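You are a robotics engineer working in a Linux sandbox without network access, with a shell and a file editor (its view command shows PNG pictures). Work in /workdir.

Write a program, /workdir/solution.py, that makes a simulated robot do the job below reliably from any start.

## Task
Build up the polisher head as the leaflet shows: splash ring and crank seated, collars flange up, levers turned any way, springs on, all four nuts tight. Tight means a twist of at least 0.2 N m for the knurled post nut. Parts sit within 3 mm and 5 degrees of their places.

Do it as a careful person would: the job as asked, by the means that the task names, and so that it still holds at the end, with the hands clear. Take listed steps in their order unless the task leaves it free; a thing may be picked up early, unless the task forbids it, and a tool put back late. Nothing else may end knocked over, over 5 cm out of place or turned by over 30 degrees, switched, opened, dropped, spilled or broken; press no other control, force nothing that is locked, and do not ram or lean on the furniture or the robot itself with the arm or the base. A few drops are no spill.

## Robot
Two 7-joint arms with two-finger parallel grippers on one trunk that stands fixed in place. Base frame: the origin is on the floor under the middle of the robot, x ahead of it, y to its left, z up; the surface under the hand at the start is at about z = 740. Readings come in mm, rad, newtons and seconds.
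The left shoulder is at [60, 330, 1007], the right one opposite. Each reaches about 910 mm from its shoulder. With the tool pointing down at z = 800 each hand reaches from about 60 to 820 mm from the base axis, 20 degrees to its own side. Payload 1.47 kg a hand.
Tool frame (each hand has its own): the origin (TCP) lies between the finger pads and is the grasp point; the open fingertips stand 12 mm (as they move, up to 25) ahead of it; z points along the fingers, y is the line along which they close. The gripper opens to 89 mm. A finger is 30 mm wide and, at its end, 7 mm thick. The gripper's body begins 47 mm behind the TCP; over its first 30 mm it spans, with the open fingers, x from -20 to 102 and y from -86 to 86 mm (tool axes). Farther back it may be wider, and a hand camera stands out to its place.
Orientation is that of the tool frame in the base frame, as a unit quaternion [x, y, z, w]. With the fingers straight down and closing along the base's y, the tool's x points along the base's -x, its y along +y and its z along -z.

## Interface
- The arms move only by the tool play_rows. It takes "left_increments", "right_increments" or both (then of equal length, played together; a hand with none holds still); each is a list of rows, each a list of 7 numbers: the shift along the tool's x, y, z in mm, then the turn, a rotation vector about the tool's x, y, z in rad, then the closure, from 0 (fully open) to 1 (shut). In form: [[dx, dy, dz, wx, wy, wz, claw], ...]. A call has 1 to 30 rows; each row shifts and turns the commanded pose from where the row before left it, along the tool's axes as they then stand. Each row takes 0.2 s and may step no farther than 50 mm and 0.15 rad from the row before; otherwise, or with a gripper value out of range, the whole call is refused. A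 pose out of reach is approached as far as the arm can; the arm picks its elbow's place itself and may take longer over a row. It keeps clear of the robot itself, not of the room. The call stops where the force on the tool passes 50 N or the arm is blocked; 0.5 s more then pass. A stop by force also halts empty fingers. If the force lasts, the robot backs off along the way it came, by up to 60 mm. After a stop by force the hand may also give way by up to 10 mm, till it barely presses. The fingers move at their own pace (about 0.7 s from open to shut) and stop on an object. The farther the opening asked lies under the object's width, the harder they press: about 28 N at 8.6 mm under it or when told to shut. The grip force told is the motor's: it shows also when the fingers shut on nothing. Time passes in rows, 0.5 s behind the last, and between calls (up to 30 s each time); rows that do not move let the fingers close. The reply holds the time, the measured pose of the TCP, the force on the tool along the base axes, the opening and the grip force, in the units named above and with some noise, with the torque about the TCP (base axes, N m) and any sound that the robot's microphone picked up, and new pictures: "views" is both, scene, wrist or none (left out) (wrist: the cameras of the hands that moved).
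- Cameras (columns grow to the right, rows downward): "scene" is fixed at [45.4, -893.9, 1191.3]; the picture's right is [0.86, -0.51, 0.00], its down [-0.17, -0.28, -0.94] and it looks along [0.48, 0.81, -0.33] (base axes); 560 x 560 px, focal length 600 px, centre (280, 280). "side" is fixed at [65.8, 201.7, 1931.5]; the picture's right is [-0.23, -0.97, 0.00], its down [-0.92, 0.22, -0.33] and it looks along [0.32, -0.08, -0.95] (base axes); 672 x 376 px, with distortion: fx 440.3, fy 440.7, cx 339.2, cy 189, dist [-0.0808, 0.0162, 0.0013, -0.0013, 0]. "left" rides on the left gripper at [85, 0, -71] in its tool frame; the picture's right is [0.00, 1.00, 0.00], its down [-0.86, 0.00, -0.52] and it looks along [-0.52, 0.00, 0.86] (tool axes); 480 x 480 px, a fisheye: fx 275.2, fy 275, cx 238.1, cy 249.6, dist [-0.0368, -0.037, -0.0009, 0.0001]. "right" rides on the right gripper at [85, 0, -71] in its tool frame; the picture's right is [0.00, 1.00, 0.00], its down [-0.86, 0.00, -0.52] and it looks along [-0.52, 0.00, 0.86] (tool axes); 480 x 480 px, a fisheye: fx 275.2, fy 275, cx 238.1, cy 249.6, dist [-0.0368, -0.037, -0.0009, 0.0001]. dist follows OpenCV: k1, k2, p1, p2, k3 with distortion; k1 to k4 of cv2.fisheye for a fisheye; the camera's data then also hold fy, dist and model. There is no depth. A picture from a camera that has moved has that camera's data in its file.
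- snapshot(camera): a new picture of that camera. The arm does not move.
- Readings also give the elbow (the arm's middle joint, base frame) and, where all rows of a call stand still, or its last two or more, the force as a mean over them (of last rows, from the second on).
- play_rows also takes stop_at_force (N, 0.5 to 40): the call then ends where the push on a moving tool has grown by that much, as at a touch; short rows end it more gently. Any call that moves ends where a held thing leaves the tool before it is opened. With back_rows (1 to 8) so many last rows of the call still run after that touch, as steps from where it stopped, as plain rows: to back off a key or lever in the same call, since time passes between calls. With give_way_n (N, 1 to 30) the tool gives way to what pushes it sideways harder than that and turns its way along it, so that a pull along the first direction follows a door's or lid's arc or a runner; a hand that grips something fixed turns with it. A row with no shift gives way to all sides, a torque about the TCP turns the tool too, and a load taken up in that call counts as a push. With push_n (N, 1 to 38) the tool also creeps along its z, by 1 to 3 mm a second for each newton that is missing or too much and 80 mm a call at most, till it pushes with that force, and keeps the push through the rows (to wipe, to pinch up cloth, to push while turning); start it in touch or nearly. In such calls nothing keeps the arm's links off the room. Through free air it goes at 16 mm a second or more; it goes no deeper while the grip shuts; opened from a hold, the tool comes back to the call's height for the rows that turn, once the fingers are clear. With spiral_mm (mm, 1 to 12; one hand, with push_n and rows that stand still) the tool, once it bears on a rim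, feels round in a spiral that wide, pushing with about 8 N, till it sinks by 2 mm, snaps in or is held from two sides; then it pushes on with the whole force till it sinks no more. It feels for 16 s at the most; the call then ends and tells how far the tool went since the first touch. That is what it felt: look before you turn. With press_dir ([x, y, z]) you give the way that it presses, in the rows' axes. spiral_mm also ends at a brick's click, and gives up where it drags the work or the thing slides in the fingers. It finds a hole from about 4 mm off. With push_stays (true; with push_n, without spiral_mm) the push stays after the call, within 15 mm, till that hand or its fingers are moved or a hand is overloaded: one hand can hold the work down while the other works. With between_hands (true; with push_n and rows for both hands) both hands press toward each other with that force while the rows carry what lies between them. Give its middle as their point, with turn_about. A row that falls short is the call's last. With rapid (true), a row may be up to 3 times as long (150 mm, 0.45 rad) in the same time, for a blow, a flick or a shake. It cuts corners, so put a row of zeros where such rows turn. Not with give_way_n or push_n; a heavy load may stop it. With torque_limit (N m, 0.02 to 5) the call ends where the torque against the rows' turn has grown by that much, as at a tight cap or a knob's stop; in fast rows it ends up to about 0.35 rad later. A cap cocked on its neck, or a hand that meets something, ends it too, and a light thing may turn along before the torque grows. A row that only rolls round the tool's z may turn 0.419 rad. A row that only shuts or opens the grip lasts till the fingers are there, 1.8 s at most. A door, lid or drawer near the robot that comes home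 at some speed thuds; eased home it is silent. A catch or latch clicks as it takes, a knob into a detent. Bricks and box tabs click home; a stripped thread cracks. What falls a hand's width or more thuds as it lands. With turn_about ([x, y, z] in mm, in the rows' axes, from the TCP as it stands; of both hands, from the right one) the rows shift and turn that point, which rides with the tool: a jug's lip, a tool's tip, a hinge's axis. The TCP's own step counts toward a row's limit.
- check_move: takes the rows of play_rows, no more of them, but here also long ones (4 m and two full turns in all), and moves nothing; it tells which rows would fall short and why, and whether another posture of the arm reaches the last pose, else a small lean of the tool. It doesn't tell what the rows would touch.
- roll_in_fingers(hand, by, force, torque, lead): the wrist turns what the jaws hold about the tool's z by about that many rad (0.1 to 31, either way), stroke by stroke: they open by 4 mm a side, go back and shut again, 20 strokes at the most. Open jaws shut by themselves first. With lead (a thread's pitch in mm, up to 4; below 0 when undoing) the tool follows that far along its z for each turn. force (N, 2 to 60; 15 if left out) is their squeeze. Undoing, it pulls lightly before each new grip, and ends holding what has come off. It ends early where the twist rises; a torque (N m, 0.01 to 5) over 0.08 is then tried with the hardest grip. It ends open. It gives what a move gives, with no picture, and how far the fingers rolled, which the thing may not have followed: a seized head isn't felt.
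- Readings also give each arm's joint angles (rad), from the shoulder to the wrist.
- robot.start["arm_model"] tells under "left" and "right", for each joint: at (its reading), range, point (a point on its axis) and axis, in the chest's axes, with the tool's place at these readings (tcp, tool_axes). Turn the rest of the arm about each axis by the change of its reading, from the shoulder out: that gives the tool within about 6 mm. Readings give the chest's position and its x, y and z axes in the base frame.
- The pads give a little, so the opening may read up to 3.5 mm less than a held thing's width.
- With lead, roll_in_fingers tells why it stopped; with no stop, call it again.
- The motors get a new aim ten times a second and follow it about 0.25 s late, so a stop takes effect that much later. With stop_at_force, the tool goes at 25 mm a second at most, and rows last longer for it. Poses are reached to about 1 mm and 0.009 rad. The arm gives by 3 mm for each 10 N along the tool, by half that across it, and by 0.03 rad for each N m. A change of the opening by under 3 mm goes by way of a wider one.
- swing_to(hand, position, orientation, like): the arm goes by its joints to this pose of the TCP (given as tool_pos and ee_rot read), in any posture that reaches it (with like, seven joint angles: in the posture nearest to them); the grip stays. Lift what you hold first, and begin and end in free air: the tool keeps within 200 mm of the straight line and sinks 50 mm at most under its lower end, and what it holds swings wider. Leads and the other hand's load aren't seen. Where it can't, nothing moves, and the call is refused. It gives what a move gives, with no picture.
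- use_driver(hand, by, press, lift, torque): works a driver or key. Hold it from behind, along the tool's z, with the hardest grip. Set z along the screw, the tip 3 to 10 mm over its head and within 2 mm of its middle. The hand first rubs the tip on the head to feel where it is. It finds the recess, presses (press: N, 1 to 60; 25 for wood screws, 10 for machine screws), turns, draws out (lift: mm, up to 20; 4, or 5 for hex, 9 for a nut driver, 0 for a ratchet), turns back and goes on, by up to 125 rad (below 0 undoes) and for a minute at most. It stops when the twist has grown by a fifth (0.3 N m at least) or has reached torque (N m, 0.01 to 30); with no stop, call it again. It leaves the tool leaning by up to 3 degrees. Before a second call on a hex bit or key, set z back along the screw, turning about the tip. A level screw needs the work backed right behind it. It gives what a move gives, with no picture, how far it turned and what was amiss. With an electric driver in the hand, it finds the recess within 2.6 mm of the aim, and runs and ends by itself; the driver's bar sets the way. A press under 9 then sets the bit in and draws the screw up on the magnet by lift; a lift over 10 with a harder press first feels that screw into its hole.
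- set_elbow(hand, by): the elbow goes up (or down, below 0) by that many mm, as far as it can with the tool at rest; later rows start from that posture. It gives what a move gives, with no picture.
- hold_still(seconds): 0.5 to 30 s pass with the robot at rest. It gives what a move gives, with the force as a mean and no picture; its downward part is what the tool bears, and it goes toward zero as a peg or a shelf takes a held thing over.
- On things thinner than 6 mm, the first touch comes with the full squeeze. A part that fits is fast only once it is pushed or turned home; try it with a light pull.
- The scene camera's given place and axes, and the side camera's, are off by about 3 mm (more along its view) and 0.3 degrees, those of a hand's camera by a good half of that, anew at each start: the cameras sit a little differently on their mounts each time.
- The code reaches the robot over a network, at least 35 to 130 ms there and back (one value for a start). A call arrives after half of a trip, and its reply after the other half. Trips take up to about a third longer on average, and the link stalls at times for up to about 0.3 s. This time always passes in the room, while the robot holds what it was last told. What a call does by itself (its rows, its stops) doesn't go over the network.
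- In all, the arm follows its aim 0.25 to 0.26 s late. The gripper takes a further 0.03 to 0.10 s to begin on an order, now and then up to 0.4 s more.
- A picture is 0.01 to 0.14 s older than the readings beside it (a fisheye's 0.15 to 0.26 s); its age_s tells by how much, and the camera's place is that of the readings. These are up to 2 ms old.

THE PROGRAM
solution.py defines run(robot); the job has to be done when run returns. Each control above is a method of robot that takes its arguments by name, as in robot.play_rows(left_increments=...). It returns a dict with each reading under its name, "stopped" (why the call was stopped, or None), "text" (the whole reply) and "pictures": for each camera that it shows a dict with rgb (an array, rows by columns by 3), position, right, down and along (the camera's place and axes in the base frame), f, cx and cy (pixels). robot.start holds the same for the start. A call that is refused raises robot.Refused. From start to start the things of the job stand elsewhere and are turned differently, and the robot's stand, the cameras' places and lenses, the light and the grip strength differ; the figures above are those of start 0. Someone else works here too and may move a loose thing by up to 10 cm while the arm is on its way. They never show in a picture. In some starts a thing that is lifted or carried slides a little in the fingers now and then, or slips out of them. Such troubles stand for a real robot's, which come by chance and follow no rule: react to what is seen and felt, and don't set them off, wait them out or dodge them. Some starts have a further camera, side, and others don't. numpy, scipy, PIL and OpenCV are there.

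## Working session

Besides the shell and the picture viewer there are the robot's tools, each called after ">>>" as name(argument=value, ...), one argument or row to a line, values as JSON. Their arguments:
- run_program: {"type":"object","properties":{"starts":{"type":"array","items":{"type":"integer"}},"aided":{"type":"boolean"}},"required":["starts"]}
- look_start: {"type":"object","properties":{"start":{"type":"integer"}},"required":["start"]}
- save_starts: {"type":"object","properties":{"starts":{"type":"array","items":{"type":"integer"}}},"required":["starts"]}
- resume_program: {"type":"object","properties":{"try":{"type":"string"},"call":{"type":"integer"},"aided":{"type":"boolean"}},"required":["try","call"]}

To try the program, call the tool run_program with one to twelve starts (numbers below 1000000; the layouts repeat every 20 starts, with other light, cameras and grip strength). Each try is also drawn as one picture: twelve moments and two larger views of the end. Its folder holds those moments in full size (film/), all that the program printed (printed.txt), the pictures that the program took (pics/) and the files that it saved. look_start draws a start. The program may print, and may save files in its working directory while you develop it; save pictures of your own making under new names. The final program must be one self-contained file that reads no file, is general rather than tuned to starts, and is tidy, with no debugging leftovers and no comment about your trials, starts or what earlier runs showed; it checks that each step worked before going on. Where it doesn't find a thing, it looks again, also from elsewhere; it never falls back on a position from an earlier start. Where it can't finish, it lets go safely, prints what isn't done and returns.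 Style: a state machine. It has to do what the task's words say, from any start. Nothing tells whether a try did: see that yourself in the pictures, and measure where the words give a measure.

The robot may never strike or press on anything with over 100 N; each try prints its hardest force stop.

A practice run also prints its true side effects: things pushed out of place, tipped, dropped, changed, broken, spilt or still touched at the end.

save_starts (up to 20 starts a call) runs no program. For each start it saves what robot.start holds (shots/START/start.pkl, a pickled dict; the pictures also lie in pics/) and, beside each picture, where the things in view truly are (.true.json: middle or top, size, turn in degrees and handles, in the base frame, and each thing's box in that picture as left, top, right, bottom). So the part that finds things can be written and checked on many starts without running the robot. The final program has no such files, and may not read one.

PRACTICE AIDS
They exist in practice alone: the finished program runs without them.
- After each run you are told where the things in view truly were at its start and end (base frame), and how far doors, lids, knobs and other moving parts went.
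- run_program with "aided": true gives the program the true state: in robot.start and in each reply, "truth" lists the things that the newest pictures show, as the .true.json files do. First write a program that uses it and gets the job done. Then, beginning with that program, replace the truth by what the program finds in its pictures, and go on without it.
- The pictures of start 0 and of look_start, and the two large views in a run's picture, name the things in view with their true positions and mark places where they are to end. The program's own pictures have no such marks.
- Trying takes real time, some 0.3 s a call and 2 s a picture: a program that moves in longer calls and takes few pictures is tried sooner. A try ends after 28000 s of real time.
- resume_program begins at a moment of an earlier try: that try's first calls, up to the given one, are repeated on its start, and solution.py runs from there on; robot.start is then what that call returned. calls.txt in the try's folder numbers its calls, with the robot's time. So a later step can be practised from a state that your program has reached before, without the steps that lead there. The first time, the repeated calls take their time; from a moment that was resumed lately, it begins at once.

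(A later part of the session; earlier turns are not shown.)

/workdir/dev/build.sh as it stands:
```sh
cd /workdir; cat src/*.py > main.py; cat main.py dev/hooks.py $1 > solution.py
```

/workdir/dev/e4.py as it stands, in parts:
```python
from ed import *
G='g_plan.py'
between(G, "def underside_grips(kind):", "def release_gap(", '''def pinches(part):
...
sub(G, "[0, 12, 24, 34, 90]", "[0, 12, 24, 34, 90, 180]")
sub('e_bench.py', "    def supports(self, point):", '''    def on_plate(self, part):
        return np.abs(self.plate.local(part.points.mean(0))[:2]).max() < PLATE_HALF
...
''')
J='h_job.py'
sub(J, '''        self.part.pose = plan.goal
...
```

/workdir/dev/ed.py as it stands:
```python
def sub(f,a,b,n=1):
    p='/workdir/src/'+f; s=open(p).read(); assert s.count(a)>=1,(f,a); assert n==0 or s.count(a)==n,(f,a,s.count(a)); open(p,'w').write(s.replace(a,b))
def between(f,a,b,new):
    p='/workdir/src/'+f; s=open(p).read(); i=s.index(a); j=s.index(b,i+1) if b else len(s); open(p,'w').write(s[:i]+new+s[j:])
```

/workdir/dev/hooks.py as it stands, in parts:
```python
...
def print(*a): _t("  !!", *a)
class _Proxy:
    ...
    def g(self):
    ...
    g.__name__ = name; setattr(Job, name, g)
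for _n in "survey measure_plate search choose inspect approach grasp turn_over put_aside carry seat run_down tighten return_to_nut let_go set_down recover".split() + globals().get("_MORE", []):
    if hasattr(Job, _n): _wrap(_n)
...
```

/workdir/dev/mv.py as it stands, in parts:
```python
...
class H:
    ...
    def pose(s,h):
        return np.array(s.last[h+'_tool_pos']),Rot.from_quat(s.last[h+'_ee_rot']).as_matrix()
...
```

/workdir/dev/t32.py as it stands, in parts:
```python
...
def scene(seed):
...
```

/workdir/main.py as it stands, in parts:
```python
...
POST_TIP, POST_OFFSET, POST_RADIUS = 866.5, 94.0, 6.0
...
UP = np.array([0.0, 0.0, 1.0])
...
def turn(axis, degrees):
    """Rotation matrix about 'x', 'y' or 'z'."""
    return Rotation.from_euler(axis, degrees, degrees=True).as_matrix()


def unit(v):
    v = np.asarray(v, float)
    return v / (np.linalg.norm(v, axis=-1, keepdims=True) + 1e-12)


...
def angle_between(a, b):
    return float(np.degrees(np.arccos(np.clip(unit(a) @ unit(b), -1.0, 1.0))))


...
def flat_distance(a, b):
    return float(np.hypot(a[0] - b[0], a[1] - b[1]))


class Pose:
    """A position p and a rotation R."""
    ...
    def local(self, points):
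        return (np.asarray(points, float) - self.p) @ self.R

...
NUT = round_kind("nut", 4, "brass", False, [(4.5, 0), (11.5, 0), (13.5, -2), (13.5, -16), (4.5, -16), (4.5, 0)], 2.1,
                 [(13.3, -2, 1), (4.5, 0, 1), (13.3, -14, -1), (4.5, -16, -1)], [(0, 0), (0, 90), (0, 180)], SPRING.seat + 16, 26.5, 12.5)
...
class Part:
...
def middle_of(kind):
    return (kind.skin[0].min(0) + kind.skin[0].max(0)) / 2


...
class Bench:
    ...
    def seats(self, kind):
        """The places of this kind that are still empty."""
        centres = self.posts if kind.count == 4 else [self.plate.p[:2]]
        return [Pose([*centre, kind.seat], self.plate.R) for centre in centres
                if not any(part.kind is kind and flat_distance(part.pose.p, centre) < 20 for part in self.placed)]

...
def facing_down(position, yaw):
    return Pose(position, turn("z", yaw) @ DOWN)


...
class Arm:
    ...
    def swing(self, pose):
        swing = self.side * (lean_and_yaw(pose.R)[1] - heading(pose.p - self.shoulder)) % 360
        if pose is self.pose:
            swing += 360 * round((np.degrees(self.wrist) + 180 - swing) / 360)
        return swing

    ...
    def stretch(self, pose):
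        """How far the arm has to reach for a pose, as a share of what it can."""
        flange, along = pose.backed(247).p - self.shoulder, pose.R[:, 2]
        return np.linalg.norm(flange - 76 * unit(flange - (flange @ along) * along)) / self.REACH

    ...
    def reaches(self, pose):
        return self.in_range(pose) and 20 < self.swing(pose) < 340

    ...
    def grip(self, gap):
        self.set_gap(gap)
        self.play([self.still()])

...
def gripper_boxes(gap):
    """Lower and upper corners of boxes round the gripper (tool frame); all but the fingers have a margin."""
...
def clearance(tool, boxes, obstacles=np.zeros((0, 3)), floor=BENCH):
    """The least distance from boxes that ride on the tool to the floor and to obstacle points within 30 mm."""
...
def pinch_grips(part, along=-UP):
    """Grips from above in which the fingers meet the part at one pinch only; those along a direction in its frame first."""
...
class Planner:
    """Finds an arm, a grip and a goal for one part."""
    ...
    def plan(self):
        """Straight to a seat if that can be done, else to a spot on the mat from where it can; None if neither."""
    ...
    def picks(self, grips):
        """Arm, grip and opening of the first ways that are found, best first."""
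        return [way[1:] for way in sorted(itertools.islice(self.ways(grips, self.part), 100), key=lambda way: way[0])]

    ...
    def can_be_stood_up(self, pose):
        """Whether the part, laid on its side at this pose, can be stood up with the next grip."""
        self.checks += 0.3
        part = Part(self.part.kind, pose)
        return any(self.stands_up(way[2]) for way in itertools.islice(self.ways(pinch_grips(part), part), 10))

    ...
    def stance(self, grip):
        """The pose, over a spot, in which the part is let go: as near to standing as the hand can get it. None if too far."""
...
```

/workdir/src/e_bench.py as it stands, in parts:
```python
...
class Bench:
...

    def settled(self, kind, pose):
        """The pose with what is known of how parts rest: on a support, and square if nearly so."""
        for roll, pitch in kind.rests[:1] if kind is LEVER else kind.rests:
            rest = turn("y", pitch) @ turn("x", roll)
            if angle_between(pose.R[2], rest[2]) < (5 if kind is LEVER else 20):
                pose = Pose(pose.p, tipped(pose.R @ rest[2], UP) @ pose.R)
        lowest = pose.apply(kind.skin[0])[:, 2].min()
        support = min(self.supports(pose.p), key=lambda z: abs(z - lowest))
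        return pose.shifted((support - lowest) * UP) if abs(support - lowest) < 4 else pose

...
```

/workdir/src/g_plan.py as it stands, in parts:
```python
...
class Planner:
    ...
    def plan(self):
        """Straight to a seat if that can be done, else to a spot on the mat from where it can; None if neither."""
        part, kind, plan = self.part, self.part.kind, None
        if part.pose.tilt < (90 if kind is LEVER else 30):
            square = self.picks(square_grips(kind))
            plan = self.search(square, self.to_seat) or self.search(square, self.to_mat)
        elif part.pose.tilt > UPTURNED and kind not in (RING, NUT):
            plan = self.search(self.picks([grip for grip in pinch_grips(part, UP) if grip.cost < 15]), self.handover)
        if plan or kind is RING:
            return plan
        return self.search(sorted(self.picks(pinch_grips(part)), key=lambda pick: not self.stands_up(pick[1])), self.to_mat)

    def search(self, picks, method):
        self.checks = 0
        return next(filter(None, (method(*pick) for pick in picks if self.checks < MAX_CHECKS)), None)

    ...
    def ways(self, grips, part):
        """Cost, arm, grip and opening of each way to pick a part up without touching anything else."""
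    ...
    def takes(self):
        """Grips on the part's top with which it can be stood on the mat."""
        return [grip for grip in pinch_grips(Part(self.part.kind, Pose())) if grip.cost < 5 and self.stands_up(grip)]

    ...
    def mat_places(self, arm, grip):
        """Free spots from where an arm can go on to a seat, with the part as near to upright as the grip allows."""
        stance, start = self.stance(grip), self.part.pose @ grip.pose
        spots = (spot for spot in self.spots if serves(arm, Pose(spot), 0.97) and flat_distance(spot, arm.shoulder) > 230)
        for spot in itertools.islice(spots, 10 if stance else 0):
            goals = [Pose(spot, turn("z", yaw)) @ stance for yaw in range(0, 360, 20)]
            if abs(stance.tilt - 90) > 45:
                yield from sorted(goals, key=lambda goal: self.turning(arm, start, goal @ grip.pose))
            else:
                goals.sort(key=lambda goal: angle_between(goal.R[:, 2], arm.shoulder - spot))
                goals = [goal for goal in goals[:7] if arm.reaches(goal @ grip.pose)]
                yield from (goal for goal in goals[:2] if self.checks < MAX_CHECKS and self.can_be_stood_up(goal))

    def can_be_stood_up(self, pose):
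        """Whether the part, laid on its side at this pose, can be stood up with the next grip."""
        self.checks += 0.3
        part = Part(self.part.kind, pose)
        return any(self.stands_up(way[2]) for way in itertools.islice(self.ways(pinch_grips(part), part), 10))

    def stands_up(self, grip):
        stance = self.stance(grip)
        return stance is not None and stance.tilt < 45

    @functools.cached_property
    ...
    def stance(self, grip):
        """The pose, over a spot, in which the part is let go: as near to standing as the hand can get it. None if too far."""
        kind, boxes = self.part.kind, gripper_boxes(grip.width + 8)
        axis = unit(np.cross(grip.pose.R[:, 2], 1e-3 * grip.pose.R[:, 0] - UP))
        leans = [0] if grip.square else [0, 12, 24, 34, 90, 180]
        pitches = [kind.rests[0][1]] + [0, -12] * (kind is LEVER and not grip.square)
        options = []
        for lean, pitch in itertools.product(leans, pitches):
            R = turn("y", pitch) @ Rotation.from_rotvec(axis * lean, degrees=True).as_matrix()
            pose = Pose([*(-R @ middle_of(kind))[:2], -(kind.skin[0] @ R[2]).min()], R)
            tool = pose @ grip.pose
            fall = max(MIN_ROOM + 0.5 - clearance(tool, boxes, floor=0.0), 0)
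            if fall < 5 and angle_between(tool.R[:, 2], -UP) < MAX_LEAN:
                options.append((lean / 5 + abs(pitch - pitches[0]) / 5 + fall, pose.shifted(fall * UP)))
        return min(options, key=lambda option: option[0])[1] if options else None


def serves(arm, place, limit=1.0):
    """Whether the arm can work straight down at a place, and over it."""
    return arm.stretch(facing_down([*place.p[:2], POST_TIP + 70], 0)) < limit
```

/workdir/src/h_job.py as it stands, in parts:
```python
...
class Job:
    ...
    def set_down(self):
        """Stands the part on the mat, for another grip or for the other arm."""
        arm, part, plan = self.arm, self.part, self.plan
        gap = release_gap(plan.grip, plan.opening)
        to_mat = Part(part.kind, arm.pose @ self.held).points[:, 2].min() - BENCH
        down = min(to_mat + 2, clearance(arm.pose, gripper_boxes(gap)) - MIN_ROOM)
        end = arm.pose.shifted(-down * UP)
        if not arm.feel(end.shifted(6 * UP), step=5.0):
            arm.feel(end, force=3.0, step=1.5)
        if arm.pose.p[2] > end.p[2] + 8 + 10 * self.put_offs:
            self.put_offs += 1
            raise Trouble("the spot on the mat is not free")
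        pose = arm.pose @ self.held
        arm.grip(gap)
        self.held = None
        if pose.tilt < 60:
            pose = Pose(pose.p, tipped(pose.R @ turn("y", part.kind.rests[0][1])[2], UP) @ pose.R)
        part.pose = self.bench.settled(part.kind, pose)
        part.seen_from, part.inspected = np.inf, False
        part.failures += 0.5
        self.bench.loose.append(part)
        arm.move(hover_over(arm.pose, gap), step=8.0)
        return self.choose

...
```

```bash
cd /workdir; cat src/b_view.py; cat dev/off.py; nproc; free -m
```

```text
# ---------------------------------------------------------------- pictures

def ramp(value, low, high):
    return np.clip((value - low) / (high - low), 0.0, 1.0)


def lookup(image, uv, interpolation=cv2.INTER_LINEAR):
    """Samples an image at an array of pixel positions; outside it reads zero."""
    flat = np.ascontiguousarray(uv, np.float32).reshape(-1, 2)
    padded = np.concatenate([flat, np.zeros((-len(flat) % 1024, 2), np.float32)]).reshape(-1, 1024, 2)
    values = cv2.remap(image, padded, None, interpolation)
    return values.reshape((-1,) + image.shape[2:])[:len(flat)].reshape(uv.shape[:-1] + image.shape[2:])


def grown(mask, pixels):
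    return cv2.dilate(np.uint8(mask), cv2.getStructuringElement(cv2.MORPH_ELLIPSE, (2 * pixels + 1,) * 2)) > 0


def fingertip(gap):
    """How far the fingertips stand ahead of the TCP at this opening."""
    return float(np.interp(gap, [0, 20, 40, 56, 70, 80, 89], [24.5, 24.6, 23.5, 21.6, 18.8, 15.8, 12.0]))


class View:
    """A hand camera's fisheye picture, with its colours sorted against the green mat."""

    def __init__(self, picture, tool, gap, mount_error=(0.0, 0.0, 0.0)):
        self.rgb = picture["rgb"]
        self.tool, self.gap = tool, gap
        u, _, vt = np.linalg.svd(np.array([picture["right"], picture["down"], picture["along"]], float).T)
        self.pose = Pose(np.array(picture["position"], float) + tool.R @ mount_error, u @ vt)
        self.focal = np.array([picture["f"], picture.get("fy", picture["f"])], np.float32)
        self.centre = np.array([picture["cx"], picture["cy"]], np.float32)
        self.dist = [float(k) for k in picture["dist"]]

    def _spread(self, theta):
        k, t2 = self.dist, np.minimum(theta * theta, 1.4)
        return 1 + t2 * (k[0] + t2 * (k[1] + t2 * (k[2] + t2 * k[3])))

    def pixels(self, q):
        """The pixels of points given in the camera's frame."""
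        r = np.sqrt(q[..., 0] ** 2 + q[..., 1] ** 2) + 1e-6
        theta = np.arctan2(r, q[..., 2])
        return q[..., :2] * (theta * self._spread(theta) / r)[..., None] * self.focal + self.centre

    def project(self, points):
        return self.pixels(self.pose.local(points))

    def point_at(self, uv, z):
        """Where the ray through a pixel is at height z (one height or several)."""
        offset = (np.asarray(uv) - self.centre) / self.focal
        theta = radius = np.linalg.norm(offset)
        for _ in range(8):
            theta = radius / self._spread(theta)
        ray = self.pose.R @ np.r_[unit(offset) * np.sin(theta), np.cos(theta)]
        return self.pose.p + np.multiply.outer((z - self.pose.p[2]) / min(ray[2], -1e-3), ray)

    def mask_of(self, bodies, grow=0):
        """The pixels that convex bodies, each given by its corners, cover."""
        mask = np.zeros(self.rgb.shape[:2], np.uint8)
        for corners in bodies:
            triangles = corners[ConvexHull(corners).simplices]
            steps = int(np.ptp(corners, axis=0).max() / 25) + 1
            outlines = np.linspace(triangles, np.roll(triangles, -1, 1), steps, endpoint=False, axis=2)
            for outline in np.round(self.project(outlines)).astype(np.int32):
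                cv2.fillPoly(mask, [outline.reshape(-1, 2)], 1)
        return grown(mask, grow)

    def lit(self):
        """1 inside the lens circle and above the gripper's body."""
        rows, columns = np.indices(self.rgb.shape[:2]) - self.centre[::-1, None, None]
        return np.float32((np.hypot(columns, rows) < 0.97 * self.focal[0]) & (rows < 0.55 * self.focal[1]))

    def fingers(self, grow):
        half, tip = self.gap / 2, fingertip(self.gap)
        return self.mask_of([self.tool.apply(box_corners(half_x, (y1 - y0) / 2, z0, z1) + [0, side * (half + (y0 + y1) / 2), 0])
                             for side in (-1, 1) for half_x, y0, y1, z0, z1 in (
                                 (15, 0, 7.5, tip - 40, tip - 0.5), (11, 0, 15, tip - 52, tip - 10),
                                 (11, 0, 45, tip - 64, tip - 45))], grow)

    def clear(self):
        """1 where the room is seen: inside the lens circle and not behind the gripper."""
        return self.lit * ~self.fingers(2)

    def _tints(self):
        """Log ratios of red and of blue to green, less those of the mat."""
        rgb = cv2.GaussianBlur(np.float32(self.rgb), (0, 0), 0.5) + 4
        red, blue = np.log(rgb[..., 0] / rgb[..., 1]), np.log(rgb[..., 2] / rgb[..., 1])
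        green = (red < -0.25) & (blue < 0.05) & (blue > -0.35) & (rgb[..., 1] > 45) & (self.clear > 0)
        mat = [np.median(c[green]) for c in (red, blue)] if green.sum() > 300 else [-0.46, -0.13]
        return red - mat[0], blue - mat[1]

    def colour(self, name):
        """How much each pixel looks like mat, grey, wood, brass or blue (0 to 1)."""
        red, blue = self._tints
        cool = blue - 0.37 * red
        if name == "mat":
            return (1 - ramp(red, 0.1, 0.3)) * (1 - ramp(np.abs(blue), 0.1, 0.22))
        if name == "grey":
            return ramp(red, 0.08, 0.34) * ramp(cool, -0.2, -0.1) * (1 - ramp(cool, 0.14, 0.26))
        if name == "blue":
            return ramp(cool, 0.12, 0.36)
        brass = 1 - ramp(blue - 0.14 * ramp(np.float32(self.rgb[..., 1]), 215, 250), -0.3, -0.14)
        return brass if name == "brass" else ramp(red, 0.3, 0.5) * (1 - ramp(cool, -0.2, -0.1)) * (1 - brass)

    def evidence(self, name, within=1.0):
        """From -1 (not that colour) to 1 (that colour); 0 where nothing can be told."""
        return np.float32((2 * self.colour(name) - 1) * self.clear * within)

    def slopes(self):
        """The structure tensor (xx, xy, yy) of the picture's brightness steps."""
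        image = cv2.GaussianBlur(np.sqrt(np.float32(self.rgb)), (0, 0), 0.6)
        dx, dy = (cv2.Scharr(image, -1, *order, scale=1 / 32) for order in ((1, 0), (0, 1)))
        return np.stack([(a * b).sum(2) for a, b in ((dx, dx), (dx, dy), (dy, dy))], -1)

    def find_edges(self, points, tangents, reach):
        """Looks across the projected curve for the strongest colour step near each of its points.

        Returns the pixels found, the directions searched and the strength of each step.
        """
        uv = self.project(points)
        along = unit(self.project(points + 0.1 * tangents) - uv)
        across = np.stack([along[:, 1], -along[:, 0]], 1)
        steps = np.arange(-reach - 1, reach + 1.01, 0.5)
        profile = lookup(np.float32(self.rgb), uv[:, None] + across[:, None] * steps[:, None], cv2.INTER_CUBIC)
        slope, steps = np.linalg.norm(profile[:, 2:] - profile[:, :-2], axis=2), steps[1:-1]
        best = np.argmax((slope * np.exp(-0.5 * (steps / reach) ** 2))[:, 1:-1], 1) + 1
        before, peak, after = (slope[np.arange(len(best)), best + i] for i in (-1, 0, 1))
        shift = steps[best] + 0.5 * np.clip(0.5 * (before - after) / np.minimum(before - 2 * peak + after, -1e-6), -1, 1)
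        return uv + across * shift[:, None], across, peak


def fit_edges(views, curves, start, sigma, reaches=(4, 3, 2, 2), masked=True):
    """Adjusts parameters until model curves lie on the edges in the pictures.

    curves(x, view) gives the points and tangents; sigma says how far each parameter is expected
    to be from start. Returns the parameters and the share of points that lie on an edge.
    """
    start = x = np.array(start, float)
    share = 0.0
    for reach in reaches:
        found = []
        for view in views:
            points, tangents = curves(x, view)
            uv, across, strength = view.find_edges(points, tangents, reach)
            seen = lookup(view.clear, uv) > 0.5 if masked else np.ones(len(uv), bool)
            found.append((view, uv, across, ramp(strength, 4, 14) * seen, seen))

        def misses(x):
            return np.concatenate([((v.project(curves(x, v)[0]) - uv) * across).sum(1) for v, uv, across, _, _ in found])

        weight = np.concatenate([f[3] for f in found])
        x = least_squares(lambda x: np.r_[misses(x) * weight, 0.5 * (x - start) / sigma], x,
                          loss="soft_l1", f_scale=0.3, x_scale=sigma, max_nfev=12).x
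        seen = np.concatenate([f[4] for f in found])
        share = float(((np.abs(misses(x)) < 1.0) & (weight > 0.4)).sum() / max(seen.sum(), 0.4 * len(seen)))
    return x, share


import sys;sys.path.insert(0,'/workdir')
from main import *
import pickle,json,glob
np.set_printoptions(precision=2,suppress=True,linewidth=200)
def tool(l,h): return Pose(l[h+'_tool_pos'],Rotation.from_quat(l[h+'_ee_rot']).as_matrix())
def mkview(l,h,e=(0,0,0)): return View(l['pictures'][h],tool(l,h),l[h+'_finger_gap'],np.array(e,float))
def start(s): return pickle.load(open(f'/workdir/shots/{s}/start.pkl','rb'))
def runlog(n): return pickle.load(open(glob.glob(f'/workdir/runs/{n:03d}_*')[0]+'/log.pkl','rb'))
def save(n,rgb): cv2.imwrite('/workdir/view/'+n,np.clip(rgb,0,255).astype(np.uint8)[...,::-1])
def grid(ims,cols):
    H=max(i.shape[0] for i in ims);W=max(i.shape[1] for i in ims)
    ims=[cv2.copyMakeBorder(np.clip(i,0,255).astype(np.uint8),0,H-i.shape[0],0,W-i.shape[1],0) for i in ims]
    while len(ims)%cols: ims.append(ims[0]*0)
    return np.vstack([np.hstack(ims[i:i+cols]) for i in range(0,len(ims),cols)])
def classes(v):
    c=v.colours;o=np.zeros(v.rgb.shape)
    for k,col in dict(mat=(0,70,0),steel=(230,230,230),wood=(160,80,30),brass=(255,230,0),blue=(0,80,255),black=(-80,-200,-60)).items(): o+=c[k][...,None]*col
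    return o
def rlog(n,s): return pickle.load(open(f'/workdir/runs/{n:03d}_start{s}/log.pkl','rb'))
def truths(L):
    T={}
    for t,h,l in L:
        for th in l.get('truth',[]): T[(th['name'],tuple(th['centre']))]=th
    return list(T.values())
CEN={'splash ring':(0,0,-8),'crank':(0,0,-1.5),'collar':(0,0,-15),'lever':(17,3,-5.8),'spring':(0,0,-9),'nut':(0,0,-8)}
def report(parts,T):
    for p in sorted(parts,key=lambda p:KINDS.index(p.kind)):
        c=p.pose.apply(CEN[p.kind.name]); th=min(T,key=lambda t:np.linalg.norm(c-t['centre']))
        d=c-th['centre']
        print('%-7s'%p.kind.name[-6:],c,'r%.0f'%p.seen_from,'tilt %.0f'%p.pose.tilt, ('err',d,'tilt',th['tilt'],'dyaw %.1f'%wrap(p.pose.yaw-th['yaw']) if p.kind.keyed else '',th['name'][-6:]) if np.linalg.norm(d)<25 else '-')
def draw(im,v,part,f=1,o=(0,0),col=(255,0,0)):
    m=Matcher(part.kind,v,None,part.pose.p); uv,_,w=m.outline(part.pose.p[None],part.pose.R[None])
    for u in uv[0][w[0]>0.05]: cv2.circle(im,tuple(int(round(c)) for c in (u-o+.5)*f-.5),max(0,int(f//4)),col,-1)
def crop(v,part,n=110,f=2.4,text=''):
    c=np.round(v.project(part.points.mean(0))).astype(int); o=c-n//2
    im=np.pad(v.rgb,((300,300),(300,300),(0,0)))[o[1]+300:o[1]+300+n,o[0]+300:o[0]+300+n]
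    im=cv2.resize(im,None,fx=f,fy=f,interpolation=cv2.INTER_CUBIC); draw(im,v,part,f,o)
    cv2.putText(im,text,(3,15),0,0.5,(255,255,0),1); return im
def mkbench(vs):
    p=find_plate(vs);p=refine_plate(vs,p);ch=Chart(vs,BENCH,('grey','mat'))
    return Bench(p,find_strip(vs),find_leaflet(ch,p),find_outline(ch))
def hlog(n,s):
    """new-format log: (calls, benches)"""
    C=[];B=[]
    with open(f'/workdir/runs/{n:03d}_start{s}/log.pkl','rb') as f:
        while True:
            try: d=pickle.load(f)
            except Exception: break
            (B if 'bench' in d else C).append(d)
    return C,B
def hview(d,err=None):
    h=d['hand'];r=dict(d['reply']);p=r['pictures'][h]
    r['pictures']={h:dict(p,rgb=cv2.imdecode(p['rgb'],1))}
    return mkview(r,h,d['err'][h] if err is None else err)
KN={k.name:k for k in KINDS}
def hbench(B,n):
    d=[b for b in B if b['n']<=n][-1]['bench'];P=lambda q:q and Pose(*q)
    b=Bench(P(d['plate']),P(d['strip']),P(d['leaflet']),d['outline'])
    b.loose=[Part(KN[k],P(q)) for k,q in d['loose']];b.placed=[Part(KN[k],P(q)) for k,q in d['placed']]
    return b
def pics(C,state=None,kind=None): return [d for d in C if d['reply']['pictures'] and state in(None,d['state']) and kind in(None,d['kind'])]
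class FakeRobot:
    Refused=ValueError
    def __init__(s,st): s.start=st
    def check_move(s,**k): return {}
2
               total        used        free      shared  buff/cache   available
Mem:            3987         369        3496          13         371        3618
Swap:              0           0           0
```

```bash
cd /workdir; sed -i 's/tighten return_to_nut/tighten pull_nut return_to_nut/' dev/hooks.py; cat > dev/t33.py <<'E'
from t32 import *
for seed in range(150):
    b,p,arms=scene(seed)
    if p.kind is NUT and p.pose.tilt>170: break
print(seed)
P=Planner(b,arms,p,lambda a:None)
G=pinch_grips(p)
print(len(G))
pk=P.picks(G)
import collections
print(collections.Counter((round(angle_between((p.pose@g.pose).R[:,2],-UP)), (lambda s:s and round(s.tilt))(P.stance(g))) for a,g,o in pk))
print(collections.Counter((round(angle_between((p.pose@g.pose).R[:,2],-UP)), (lambda s:s and round(s.tilt))(P.stance(g))) for g in G[::7]))
b,p,arms=scene(91);print(p.pose.p,p.pose.tilt,[s.p for s in b.seats(p.kind)],[a.shoulder for a in arms])
for i in range(3):
    pl=Planner(b,arms,p,lambda a:None).plan();print(pl.arm.name,pl.seats,pl.goal.p,pl.grip.square);p.pose=pl.goal
E
cd dev; OMP_NUM_THREADS=1 python t33.py
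```

```text
0
4320
Counter({(37, 180): 59, (50, 180): 41})
Counter({(11, 180): 92, (23, None): 78, (50, 90): 67, (37, None): 62, (23, 180): 59, (50, None): 55, (0, 180): 53, (11, None): 46, (37, 180): 38, (37, 90): 36, (50, 180): 16, (0, None): 16})
[290.68 266.11 758.  ] 0.00011459665254114654 [array([327.58, 314.63, 853.  ])] [array([  60.03, -330.01, 1007.  ]), array([  60.17,  329.99, 1007.  ])]
right False [255.25 268.84 758.  ] False
right False [255.25 268.84 758.  ] True
right False [255.25 268.84 758.  ] True
```

```bash
cd /workdir; cat > dev/e5.py <<'E'
from ed import *
sub('g_plan.py','''        return self.search(sorted(self.picks(pinch_grips(part)), key=lambda pick: not self.stands_up(pick[1])), self.to_mat)
''','''        grips = pinch_grips(part)
        for tilt in (max(part.pose.tilt - 45, 45), 200):   # first those that bring it nearer to upright
            plan = plan or self.search(self.picks(grip for grip in grips if self.tilt_after(grip) < tilt), self.to_mat)
        return plan
''')
sub('g_plan.py','''grip.cost < 5 and self.stands_up(grip)]''','''grip.cost < 5 and self.tilt_after(grip) < 45]''')
sub('g_plan.py','''        return any(self.stands_up(way[2]) for way in itertools.islice(self.ways(pinch_grips(part), part), 10))

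    def stands_up(self, grip):
        stance = self.stance(grip)
        return stance is not None and stance.tilt < 45
''','''        return any(self.ways((grip for grip in pinch_grips(part)[:300] if self.tilt_after(grip) < 45), part))

    def tilt_after(self, grip):
        """How far from upright the part is when it is set down from this grip."""
        stance = self.stance(grip)
        return stance.tilt if stance else np.inf
''')
sub('g_plan.py','''if serves(arm, Pose(spot), 0.97) and flat_distance(spot, arm.shoulder) > 230)''','''if serves(arm, Pose(spot), 0.97))''')
sub('g_plan.py','''    return arm.stretch(facing_down([*place.p[:2], POST_TIP + 70], 0)) < limit
''','''    far = arm.stretch(facing_down([*place.p[:2], POST_TIP + 70], 0))
    return far < limit and flat_distance(place.p, arm.shoulder) > arm.NEAREST / limit ** 3
''')
E
cd dev; python e5.py; cd ..; sh dev/build.sh; ls runs | sed 's/_start/ /' | awk '{a[$1]=a[$1]" "$2} END{for(k in a) print k,a[k]}' | sort | tail -8; cd dev;  OMP_NUM_THREADS=1 timeout 570 python t32.py 0 150
```

```text
017  14 9
018  14 8
019  14 8
020  1 10 11 13 15 16 17 19 2 3 8
021  1 10 11 14 15 16 3 9
022  20 21 24 25 26 27 28 29 34 37
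023  11 15 16 40 42 44 45 46 47 48 52 58
024  60 61 62 63 64 65 66 67 69 70 73 75
('collar', 0, 'seat') 8
('collar', 84, 'mat0 seat') 3
('collar', 84, 'mat24 seat') 1
('collar', 84, 'mat34 seat') 1
('collar', 84, 'mat90 mat0 seat') 1
('collar', 180, 'hand seat') 10
('crank', 0, 'seat') 3
('crank', 90, 'mat12 seat') 2
('crank', 90, 'mat24 seat') 1
('crank', 157, 'hand seat') 2
('lever', 13, 'mat13 seat') 2
('lever', 13, 'seat') 8
('lever', 90, 'mat12 seat') 4
('lever', 90, 'mat16 seat') 1
('lever', 90, 'mat24 seat') 9
('lever', 90, 'mat26 seat') 1
('lever', 90, 'mat33 seat') 1
('lever', 90, 'mat34 seat') 2
('lever', 90, 'mat42 seat') 1
('lever', 90, 'mat43 seat') 1
('lever', 180, 'hand seat') 11
('nut', 0, 'mat0 seat') 3
('nut', 0, 'seat') 10
('nut', 90, 'NONE') 1
('nut', 90, 'mat24 seat') 2
('nut', 90, 'mat34 seat') 8
('nut', 90, 'mat90 mat34 seat') 1
('nut', 180, 'mat180 mat180 mat180 mat180 mat180') 13
('spring', 0, 'mat0 seat') 1
('spring', 0, 'seat') 20
('spring', 90, 'NONE') 2
('spring', 90, 'mat24 seat') 7
('spring', 90, 'mat34 seat') 5
('spring', 90, 'mat90 mat24 seat') 4
(0, 'nut', 180, array([ -90., -421.]), 106) ['mat180', 'mat180', 'mat180', 'mat180', 'mat180'] 24
(13, 'nut', 180, array([ -70., -198.]), 69) ['mat180', 'mat180', 'mat180', 'mat180', 'mat180'] 38
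(15, 'nut', 180, array([-136.,  -75.]), 8) ['mat180', 'mat180', 'mat180', 'mat180', 'mat180'] 43
(16, 'spring', 90, array([  23., -248.]), 3) ['NONE'] 7
(26, 'nut', 90, array([ -58., -141.]), 4) ['NONE'] 8
(32, 'nut', 180, array([-163., -148.]), 45) ['mat180', 'mat180', 'mat180', 'mat180', 'mat180'] 36
(50, 'nut', 180, array([ -91., -185.]), 14) ['mat180', 'mat180', 'mat180', 'mat180', 'mat180'] 35
(53, 'nut', 180, array([-144.,  -98.]), 13) ['mat180', 'mat180', 'mat180', 'mat180', 'mat180'] 36
(55, 'nut', 180, array([ -67., -337.]), 82) ['mat180', 'mat180', 'mat180', 'mat180', 'mat180'] 26
(59, 'nut', 180, array([ -70., -284.]), 86) ['mat180', 'mat180', 'mat180', 'mat180', 'mat180'] 33
(66, 'nut', 180, array([-125., -340.]), 141) ['mat180', 'mat180', 'mat180', 'mat180', 'mat180'] 25
(78, 'nut', 180, array([ -19., -180.]), 33) ['mat180', 'mat180', 'mat180', 'mat180', 'mat180'] 40
(80, 'nut', 180, array([-137., -494.]), 170) ['mat180', 'mat180', 'mat180', 'mat180', 'mat180'] 21
(96, 'nut', 180, array([-162., -136.]), 12) ['mat180', 'mat180', 'mat180', 'mat180', 'mat180'] 39
(124, 'nut', 180, array([ -55., -157.]), 28) ['mat180', 'mat180', 'mat180', 'mat180', 'mat180'] 38
(138, 'spring', 90, array([-139.,  -74.]), 4) ['NONE'] 7
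time [ 1.93 13.39 43.41]
```

```bash
cd /workdir; cat > dev/t33.py <<'E'
from t32 import *
b,p,arms=scene(66)
P=Planner(b,arms,p,lambda a:None)
G=pinch_grips(p)
pk=P.picks(g for g in G if P.tilt_after(g)<135)
print(len(pk))
for a,g,o in pk[:4]:
    st=P.stance(g); print(a.name,g.pose.p,g.pose.R[:,2],g.pose.R[:,1],st.tilt,st.p,(st@g.pose).R[:,2])
    sp=[s for s in P.spots if serves(a,Pose(s),0.97)][:3]
    for spot in sp:
        goals = [Pose(spot, turn("z", yaw)) @ st for yaw in range(0, 360, 20)]
        goals.sort(key=lambda goal: angle_between(goal.R[:, 2], a.shoulder - spot))
        print(spot,[(a.reaches(q@g.pose),round(a.swing(q@g.pose))) for q in goals[:7]],[P.can_be_stood_up(q) for q in goals[:2]])
part=Part(NUT,goals[0]);G=pinch_grips(part);print(len(G),[i for i,g in enumerate(G) if P.tilt_after(g)<45][:10])
E
cd dev; OMP_NUM_THREADS=1 python t33.py
```

```text
0Traceback (most recent call last):
  File "/workdir/dev/t33.py", line 14, in <module>
    part=Part(NUT,goals[0]);G=pinch_grips(part);print(len(G),[i for i,g in enumerate(G) if P.tilt_after(g)<45][:10])
                  ^^^^^
NameError: name 'goals' is not defined. Did you mean: 'globals'?
```

```bash
cd /workdir; cat > dev/e5.py <<'E'
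from ed import *
sub('g_plan.py','''if fall < 5 and angle''','''if fall < (8 if lean == 90 else 5) and angle''')
E
cd dev; python e5.py; cd ..; sh dev/build.sh; cd dev; OMP_NUM_THREADS=1 python t33.py
```

```text
0Traceback (most recent call last):
  File "/workdir/dev/t33.py", line 14, in <module>
    part=Part(NUT,goals[0]);G=pinch_grips(part);print(len(G),[i for i,g in enumerate(G) if P.tilt_after(g)<45][:10])
                  ^^^^^
NameError: name 'goals' is not defined. Did you mean: 'globals'?
```

```bash
cd /workdir; cat > dev/t34.py <<'E'
from t32 import *
b,p,arms=scene(66)
P=Planner(b,arms,p,lambda a:None)
G=pinch_grips(p)
import collections
c=collections.Counter()
for g in G:
    t=p.pose@g.pose
    cl=clearance(t,gripper_boxes(g.width+5))
    if cl>-1 and angle_between(t.R[:,2],-UP)>30:
        axis = unit(np.cross(g.pose.R[:, 2], 1e-3 * g.pose.R[:, 0] - UP))
        R=Rotation.from_rotvec(axis * 90, degrees=True).as_matrix()
        pose = Pose([*(-R @ middle_of(NUT))[:2], -(NUT.skin[0] @ R[2]).min()], R);t2=pose@g.pose
        c[(round(angle_between(t.R[:,2],-UP)),round(t.R[2,0],1),round(g.width),tuple(g.pose.local(middle_of(NUT)).round()),round(cl,1),round(angle_between(t2.R[:,2],-UP)),round(clearance(t2,gripper_boxes(g.width+8),floor=0.),1))]+=1
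for k in sorted(c): print(np.array(k[:3]),np.array(k[3]),k[4:],c[k])
E
cd dev; OMP_NUM_THREADS=1 python t34.py
```

```text
[37.  -0.6 26. ] [ 9. -0. 19.] (0.1, 53, -8.8) 40
[37.  -0.6 26. ] [ 9. -0. 21.] (1.8, 53, -7.5) 40
[37.   0.6 26. ] [-9. -0. 19.] (0.1, 53, -41.4) 40
[37.   0.6 26. ] [-9. -0. 21.] (1.8, 53, -40.2) 40
[50.   0.8 26. ] [-9.  0. 19.] (-0.0, 40, -9.7) 40
[50.   0.8 26. ] [-9.  0. 21.] (1.3, 40, -8.1) 40
```

```bash
cd /workdir; cat > dev/e5.py <<'E'
from ed import *
sub('g_plan.py','''if fall < (8 if lean == 90 else 5) and angle''','''if fall < 5 and angle''')
sub('g_plan.py','''[0, 12, 24, 34, 90, 180]''','''[0, 12, 24, 34, 90, 106, 180]''')
sub('g_plan.py','''        part = Part(self.part.kind, pose)
        return any(''','''        part = Part(self.part.kind, self.bench.settled(self.part.kind, pose, 10.0))
        return any(''')
sub('e_bench.py','''def settled(self, kind, pose):''','''def settled(self, kind, pose, drop=4.0):''')
sub('e_bench.py','''if abs(support - lowest) < 4 else''','''if abs(support - lowest) < drop else''')
sub('h_job.py','''part.pose = self.bench.settled(part.kind, pose)''','''part.pose = self.bench.settled(part.kind, pose, 10.0)''')
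E
cd dev; python e5.py; cd ..; sh dev/build.sh; cd dev; cat > t35.py <<'E'
from t32 import *
with mp.Pool() as P: res=P.map(one,[0,13,15,32,50,53,55,59,66,78,80,96,124,91],1)
for r in res: print(r)
E
OMP_NUM_THREADS=1 python t35.py
```

```text
((0, 'nut', 180, array([ -90., -421.]), 106), ['mat106', 'mat34', 'seat'], 4.570006608963013)
((13, 'nut', 180, array([ -70., -198.]), 69), ['mat106', 'mat34', 'seat'], 8.526455163955688)
((15, 'nut', 180, array([-136.,  -75.]), 8), ['mat106', 'mat34', 'seat'], 9.952709197998047)
((32, 'nut', 180, array([-163., -148.]), 45), ['mat106', 'mat34', 'seat'], 8.396288633346558)
((50, 'nut', 180, array([ -91., -185.]), 14), ['mat106', 'mat34', 'seat'], 8.57607650756836)
((53, 'nut', 180, array([-144.,  -98.]), 13), ['mat106', 'mat34', 'seat'], 8.709840059280396)
((55, 'nut', 180, array([ -67., -337.]), 82), ['mat106', 'mat34', 'seat'], 5.338966608047485)
((59, 'nut', 180, array([ -70., -284.]), 86), ['mat106', 'mat34', 'seat'], 7.471648931503296)
((66, 'nut', 180, array([-125., -340.]), 141), ['mat106', 'mat34', 'seat'], 4.808666467666626)
((78, 'nut', 180, array([ -19., -180.]), 33), ['mat106', 'mat34', 'seat'], 8.770797729492188)
((80, 'nut', 180, array([-137., -494.]), 170), ['mat106', 'mat34', 'seat'], 4.147106409072876)
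((96, 'nut', 180, array([-162., -136.]), 12), ['mat106', 'mat34', 'seat'], 9.837817668914795)
((124, 'nut', 180, array([ -55., -157.]), 28), ['mat106', 'mat34', 'seat'], 9.399165868759155)
((91, 'spring', 0, array([-131.,   45.]), 5), ['mat0', 'seat'], 9.125106573104858)
```

```bash
cd /workdir; cat dev/t31.py; ls -la runs/022_*/log.pkl | head -12; grep -h "dropped" runs/022_*/trace.txt | grep -v None | cut -c1-150
```

```text
from off import *
ims=[]
for s,k in ((20,126),(24,135),(25,137),(26,147),(28,123),(34,139)):
    C,B=hlog(22,s);d=[d for d in pics(C,'plate_view') if d['n']<=k][-1];v=hview(d);b=hbench(B,k)
    c=np.round(v.project(b.plate.p)).astype(int);im=np.pad(v.rgb,((300,300),(300,300),(0,0)))[c[1]+130:c[1]+430,c[0]+130:c[0]+470]
    im=cv2.resize(im,None,fx=1.25,fy=1.25,interpolation=cv2.INTER_CUBIC);cv2.putText(im,f"{s}:{d['n']}",(3,15),0,0.5,(255,255,0),1);ims.append(im)
save('a.png',grid(ims,3))
-rw-r--r-- 1 agent agent 19389112 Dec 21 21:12 runs/022_start20/log.pkl
-rw-r--r-- 1 agent agent 20540728 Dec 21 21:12 runs/022_start21/log.pkl
-rw-r--r-- 1 agent agent 19586472 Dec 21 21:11 runs/022_start24/log.pkl
-rw-r--r-- 1 agent agent 20209353 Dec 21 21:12 runs/022_start25/log.pkl
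-rw-r--r-- 1 agent agent 20184432 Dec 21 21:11 runs/022_start26/log.pkl
-rw-r--r-- 1 agent agent 19339400 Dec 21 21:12 runs/022_start27/log.pkl
-rw-r--r-- 1 agent agent 17335682 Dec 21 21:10 runs/022_start28/log.pkl
-rw-r--r-- 1 agent agent 18917535 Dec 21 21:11 runs/022_start29/log.pkl
-rw-r--r-- 1 agent agent 21470901 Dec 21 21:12 runs/022_start34/log.pkl
-rw-r--r-- 1 agent agent 20008199 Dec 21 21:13 runs/022_start37/log.pkl
  !! dropped collar [([93.0, 94.0, 15.0], 0), ([-16.0, 150.0, -31.0], 0)]
  !! dropped lever [([-49.0, -12.0, 15.0], 11)]
  !! dropped spring [([18.0, -58.0, 13.0], 180)]
  !! dropped collar []
  !! dropped lever [([46.0, -72.0, 16.0], 104)]
  !! dropped nut [([-9.0, -68.0, 12.0], 180)]
  !! dropped crank [([-82.0, 163.0, -33.0], 0)]
  !! dropped collar [([-79.0, 112.0, 15.0], 0), ([93.0, 94.0, 15.0], 0)]
  !! dropped lever [([-15.0, -164.0, -32.0], 90)]
  !! dropped spring [([-57.0, 32.0, 13.0], 0)]
  !! dropped collar [([38.0, 176.0, -32.0], 84)]
  !! dropped lever [([36.0, -12.0, 18.0], 2)]
  !! dropped nut []
  !! dropped collar [([-162.0, 98.0, -31.0], 0), ([94.0, 94.0, 15.0], 0), ([36.0, 61.0, 23.0], 56)]
  !! dropped lever [([-48.0, 36.0, 12.0], 110)]
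  !! dropped spring [([-27.0, -51.0, 13.0], 0)]
  !! dropped collar [([-57.0, -21.0, 19.0], 88)]
  !! dropped lever [([-53.0, 43.0, 12.0], 110), ([-75.0, 9.0, 17.0], 119)]
  !! dropped nut []
  !! dropped crank [([37.0, 10.0, 19.0], 0)]
  !! dropped collar [([94.0, 93.0, 15.0], 0), ([-48.0, 27.0, 19.0], 79)]
  !! dropped lever [([-66.0, -68.0, 25.0], 38)]
  !! dropped spring [([3.0, -42.0, 15.0], 180)]
  !! dropped collar [([-74.0, 161.0, -31.0], 0)]
  !! dropped lever [([-66.0, -69.0, 24.0], 38), ([65.0, 33.0, 25.0], 63)]
  !! dropped nut []
  !! dropped collar [([-14.0, -56.0, 19.0], 88), ([94.0, 93.0, 15.0], 0)]
  !! dropped lever [([48.0, -55.0, 21.0], 90)]
  !! dropped spring [([-8.0, -147.0, -37.0], 180)]
  !! dropped collar [([3.0, 57.0, 19.0], 88)]
  !! dropped lever [([65.0, 31.0, 19.0], 2)]
  !! dropped nut [([83.0, 25.0, 27.0], 20)]
  !! dropped collar [([94.0, 94.0, 15.0], 0), ([7.0, 21.0, 36.0], 0)]
  !! dropped lever [([-42.0, -91.0, 21.0], 57)]
  !! dropped spring [([-15.0, -62.0, 14.0], 90)]
  !! dropped collar [([-28.0, -44.0, 19.0], 88)]
  !! dropped lever []
  !! dropped nut []
  !! dropped crank []
  !! dropped collar [([94.0, 94.0, 15.0], 0), ([7.0, 47.0, 19.0], 79)]
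  !! dropped lever [([-2.0, -123.0, -32.0], 90), ([4.0, -178.0, -35.0], 12)]
  !! dropped spring [([-14.0, -145.0, -37.0], 180)]
  !! dropped collar [([54.0, 154.0, -31.0], 0)]
  !! dropped lever [([-32.0, 42.0, 18.0], 1)]
  !! dropped nut []
  !! dropped collar [([-99.0, -152.0, -31.0], 180), ([94.0, -94.0, 15.0], 0)]
  !! dropped lever [([-14.0, 5.0, 31.0], 14)]
  !! dropped spring [([29.0, -56.0, 13.0], 0)]
  !! dropped collar [([-133.0, 22.0, -32.0], 84)]
  !! dropped lever [([-12.0, 6.0, 31.0], 14), ([-57.0, 53.0, 22.0], 90)]
  !! dropped nut [([158.0, -65.0, -38.0], 180)]
  !! dropped collar [([94.0, 94.0, 15.0], 0), ([-45.0, 54.0, 23.0], 55)]
  !! dropped lever [([-8.0, -195.0, -33.0], 25), ([-52.0, -183.0, -35.0], 13)]
  !! dropped spring [([8.0, -57.0, 14.0], 90)]
  !! dropped collar [([-50.0, 22.0, 19.0], 79)]
  !! dropped lever [([-38.0, -27.0, 27.0], 179)]
  !! dropped nut [([-98.0, 50.0, 8.0], 0)]
  !! dropped collar [([94.0, 95.0, 15.0], 0), ([64.0, 7.0, 19.0], 0)]
  !! dropped lever [([4.0, -42.0, 19.0], 83)]
  !! dropped spring [([60.0, 39.0, 13.0], 180)]
  !! dropped collar [([-144.0, 132.0, -31.0], 0)]
  !! dropped lever [([-28.0, -80.0, 16.0], 127)]
  !! dropped nut []
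```

```bash
cd /workdir; cat src/c_fixtures.py
```

```text
# ---------------------------------------------------------------- finding the fixtures

def mount_error(views):
    """How far a hand camera sits from its stated place (tool axes), from the open fingers' outline."""
    points, tangents = joined(*[segment(*np.array(ends) * [1, side, 1], count) for side in (-1, 1) for ends, count in (
        (((11, 44.35, 10.8), (-11, 44.35, 10.8)), 14),
        (((-14.6, 44.35, 8), (-14.6, 44.35, -16)), 14),
        (((15, 47.3, 10.5), (15, 50.3, 10.5)), 10),
        (((15, 51.8, 10), (15, 51.8, 3)), 10))])

    def curves(x, view):
        return view.tool.apply(points - x), tangents @ view.tool.R.T

    return fit_edges(views, curves, np.zeros(3), np.full(3, 3.0), reaches=(9, 7, 4, 2, 2), masked=False)


class Chart:
    """The bench seen from straight above, at one height."""

    CELL = 4.0
    X, Y = np.meshgrid(np.arange(120.0, 1000.0, CELL), np.arange(-800.0, 900.0, CELL), indexing="ij")

    def __init__(self, views, z, colours):
        """Each colour's layer runs from -1 (not shown there) to 1 (shown); it is 0 where no view sees."""
        self.points = np.stack([self.X, self.Y, np.full_like(self.X, z)], -1)
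        shown, seen = dict.fromkeys(colours, 0.0), 0.01
        for view in views:
            uv, weight = view.project(self.points), unit(view.pose.p - self.points)[..., 2] ** 4
            seen = seen + weight * lookup(view.clear, uv)
            for colour in colours:
                shown[colour] = shown[colour] + weight * lookup(view.evidence(colour), uv)
        self.layers = {colour: np.float32(shown[colour] / seen) for colour in colours}

    def best_match(self, stencils, reach, yaws, allowed=True):
        """The level pose at which stencils {colour: weight(x, y)} fit best, and how well (-1 to 1)."""
        cells = int(reach / self.CELL)
        offsets = self.CELL * np.stack(np.mgrid[-cells:cells + 1, -cells:cells + 1], -1)
        best = (None, -np.inf)
        for yaw in yaws:
            x, y = np.moveaxis(offsets @ turn("z", yaw)[:2, :2], -1, 0)
            kernels = {colour: np.float32(stencil(x, y)) for colour, stencil in stencils.items()}
            score = sum(cv2.filter2D(self.layers[colour], -1, kernel / kernel.sum(), borderType=cv2.BORDER_CONSTANT)
                        for colour, kernel in kernels.items()) * allowed / len(kernels)
            cell = np.unravel_index(np.argmax(score), score.shape)
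            if score[cell] > best[1]:
                best = (Pose(self.points[cell], turn("z", yaw)), float(score[cell]))
        return best


def band(value, low, high):
    return (value > low) & (value < high)


def find_plate(views):
    """The plate's pose (at the middle of its top), to a few mm."""
    def edge(x, y):
        return np.maximum(np.abs(x), np.abs(y)) - PLATE_HALF

    pose, score = Chart(views, PLATE_TOP, ("grey", "mat")).best_match(
        {"grey": lambda x, y: band(edge(x, y), -40, 0), "mat": lambda x, y: band(edge(x, y), 0, 15)},
        190, np.arange(-45, 45, 3.0))
    return pose if score > 0.5 else None


def refine_plate(views, plate):
    """The plate's exact pose from its four edges; None if they are not where expected."""
    def curves(x, _):
        half = PLATE_HALF + x[3]
        points, tangents = joined(*[segment(*np.array([[half, -70, 0], [half, 70, 0]]) @ turn("z", a), 30)
                                    for a in (0, 90, 180, 270)])
        R = turn("z", x[2])
        return points @ R.T + [x[0], x[1], PLATE_TOP], tangents @ R.T

    x, share = fit_edges(views, curves, [*plate.p[:2], plate.yaw, 0], [5, 5, 3, 0.5], reaches=(9, 5, 3, 2))
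    return Pose([x[0], x[1], PLATE_TOP], turn("z", x[2])) if share > 0.5 else None


def find_strip(views):
    """The wooden peg strip's pose (at the middle of its top); None if there is none."""
    def edge(x, y):
        return np.maximum(np.abs(x) - STRIP_HALF[0], np.abs(y) - STRIP_HALF[1])

    strip, score = Chart(views, STRIP_TOP, ("wood", "mat")).best_match(
        {"wood": lambda x, y: edge(x, y) < 0, "mat": lambda x, y: band(edge(x, y), 0, 15)}, 160, np.arange(-90, 90, 3.0))
    if score < 0.4:
        return None

    def curves(x, view):
        pose, parts = Pose([x[0], x[1], STRIP_TOP], turn("z", x[2])), []
        eye = Pose(strip.p, strip.R).local(view.pose.p)
        for axis, side in itertools.product((0, 1), (-1, 1)):
            ends = np.zeros((2, 3))
            ends[:, axis], ends[:, 1 - axis] = side * STRIP_HALF[axis], np.array([-0.9, 0.9]) * STRIP_HALF[1 - axis]
            ends[:, 2] = BENCH - STRIP_TOP if side * eye[axis] > STRIP_HALF[axis] else 0
            parts.append(segment(*pose.apply(ends), 24 - 14 * axis))
        return joined(*parts)

    near = sorted(views, key=lambda v: np.linalg.norm(v.pose.p - strip.p))[:3]
    x, _ = fit_edges(near, curves, [*strip.p[:2], strip.yaw], [3, 3, 1.5], reaches=(5, 3, 2))
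    return Pose([x[0], x[1], STRIP_TOP], turn("z", x[2]))


def find_leaflet(chart, plate):
    """The pose of the middle of the leaflet's lower edge, x pointing behind it; None if there is none."""
    pose, score = chart.best_match(
        {"grey": lambda x, y: band(x, 0, 16) & (np.abs(y) < LEAFLET_HALF),
         "mat": lambda x, y: band(x, -16, 0) & (np.abs(y) < LEAFLET_HALF)
         | band(x, -16, 20) & band(np.abs(y) - LEAFLET_HALF, 8, 50)},
        280, np.arange(-30, 30, 1.0), chart.X > plate.p[0] + PLATE_HALF)
    return pose if score > 0.4 else None


def find_outline(chart):
    """The corners of the green mat."""
    _, labels, stats, _ = cv2.connectedComponentsWithStats(np.uint8(chart.layers["mat"] > 0.5), connectivity=4)
    points = chart.points[labels == 1 + np.argmax(stats[1:, cv2.CC_STAT_AREA])]
    return points[ConvexHull(points[:, :2]).vertices]
```

```bash
cd /workdir/dev; python t31.py
```

```text
(no output)
```

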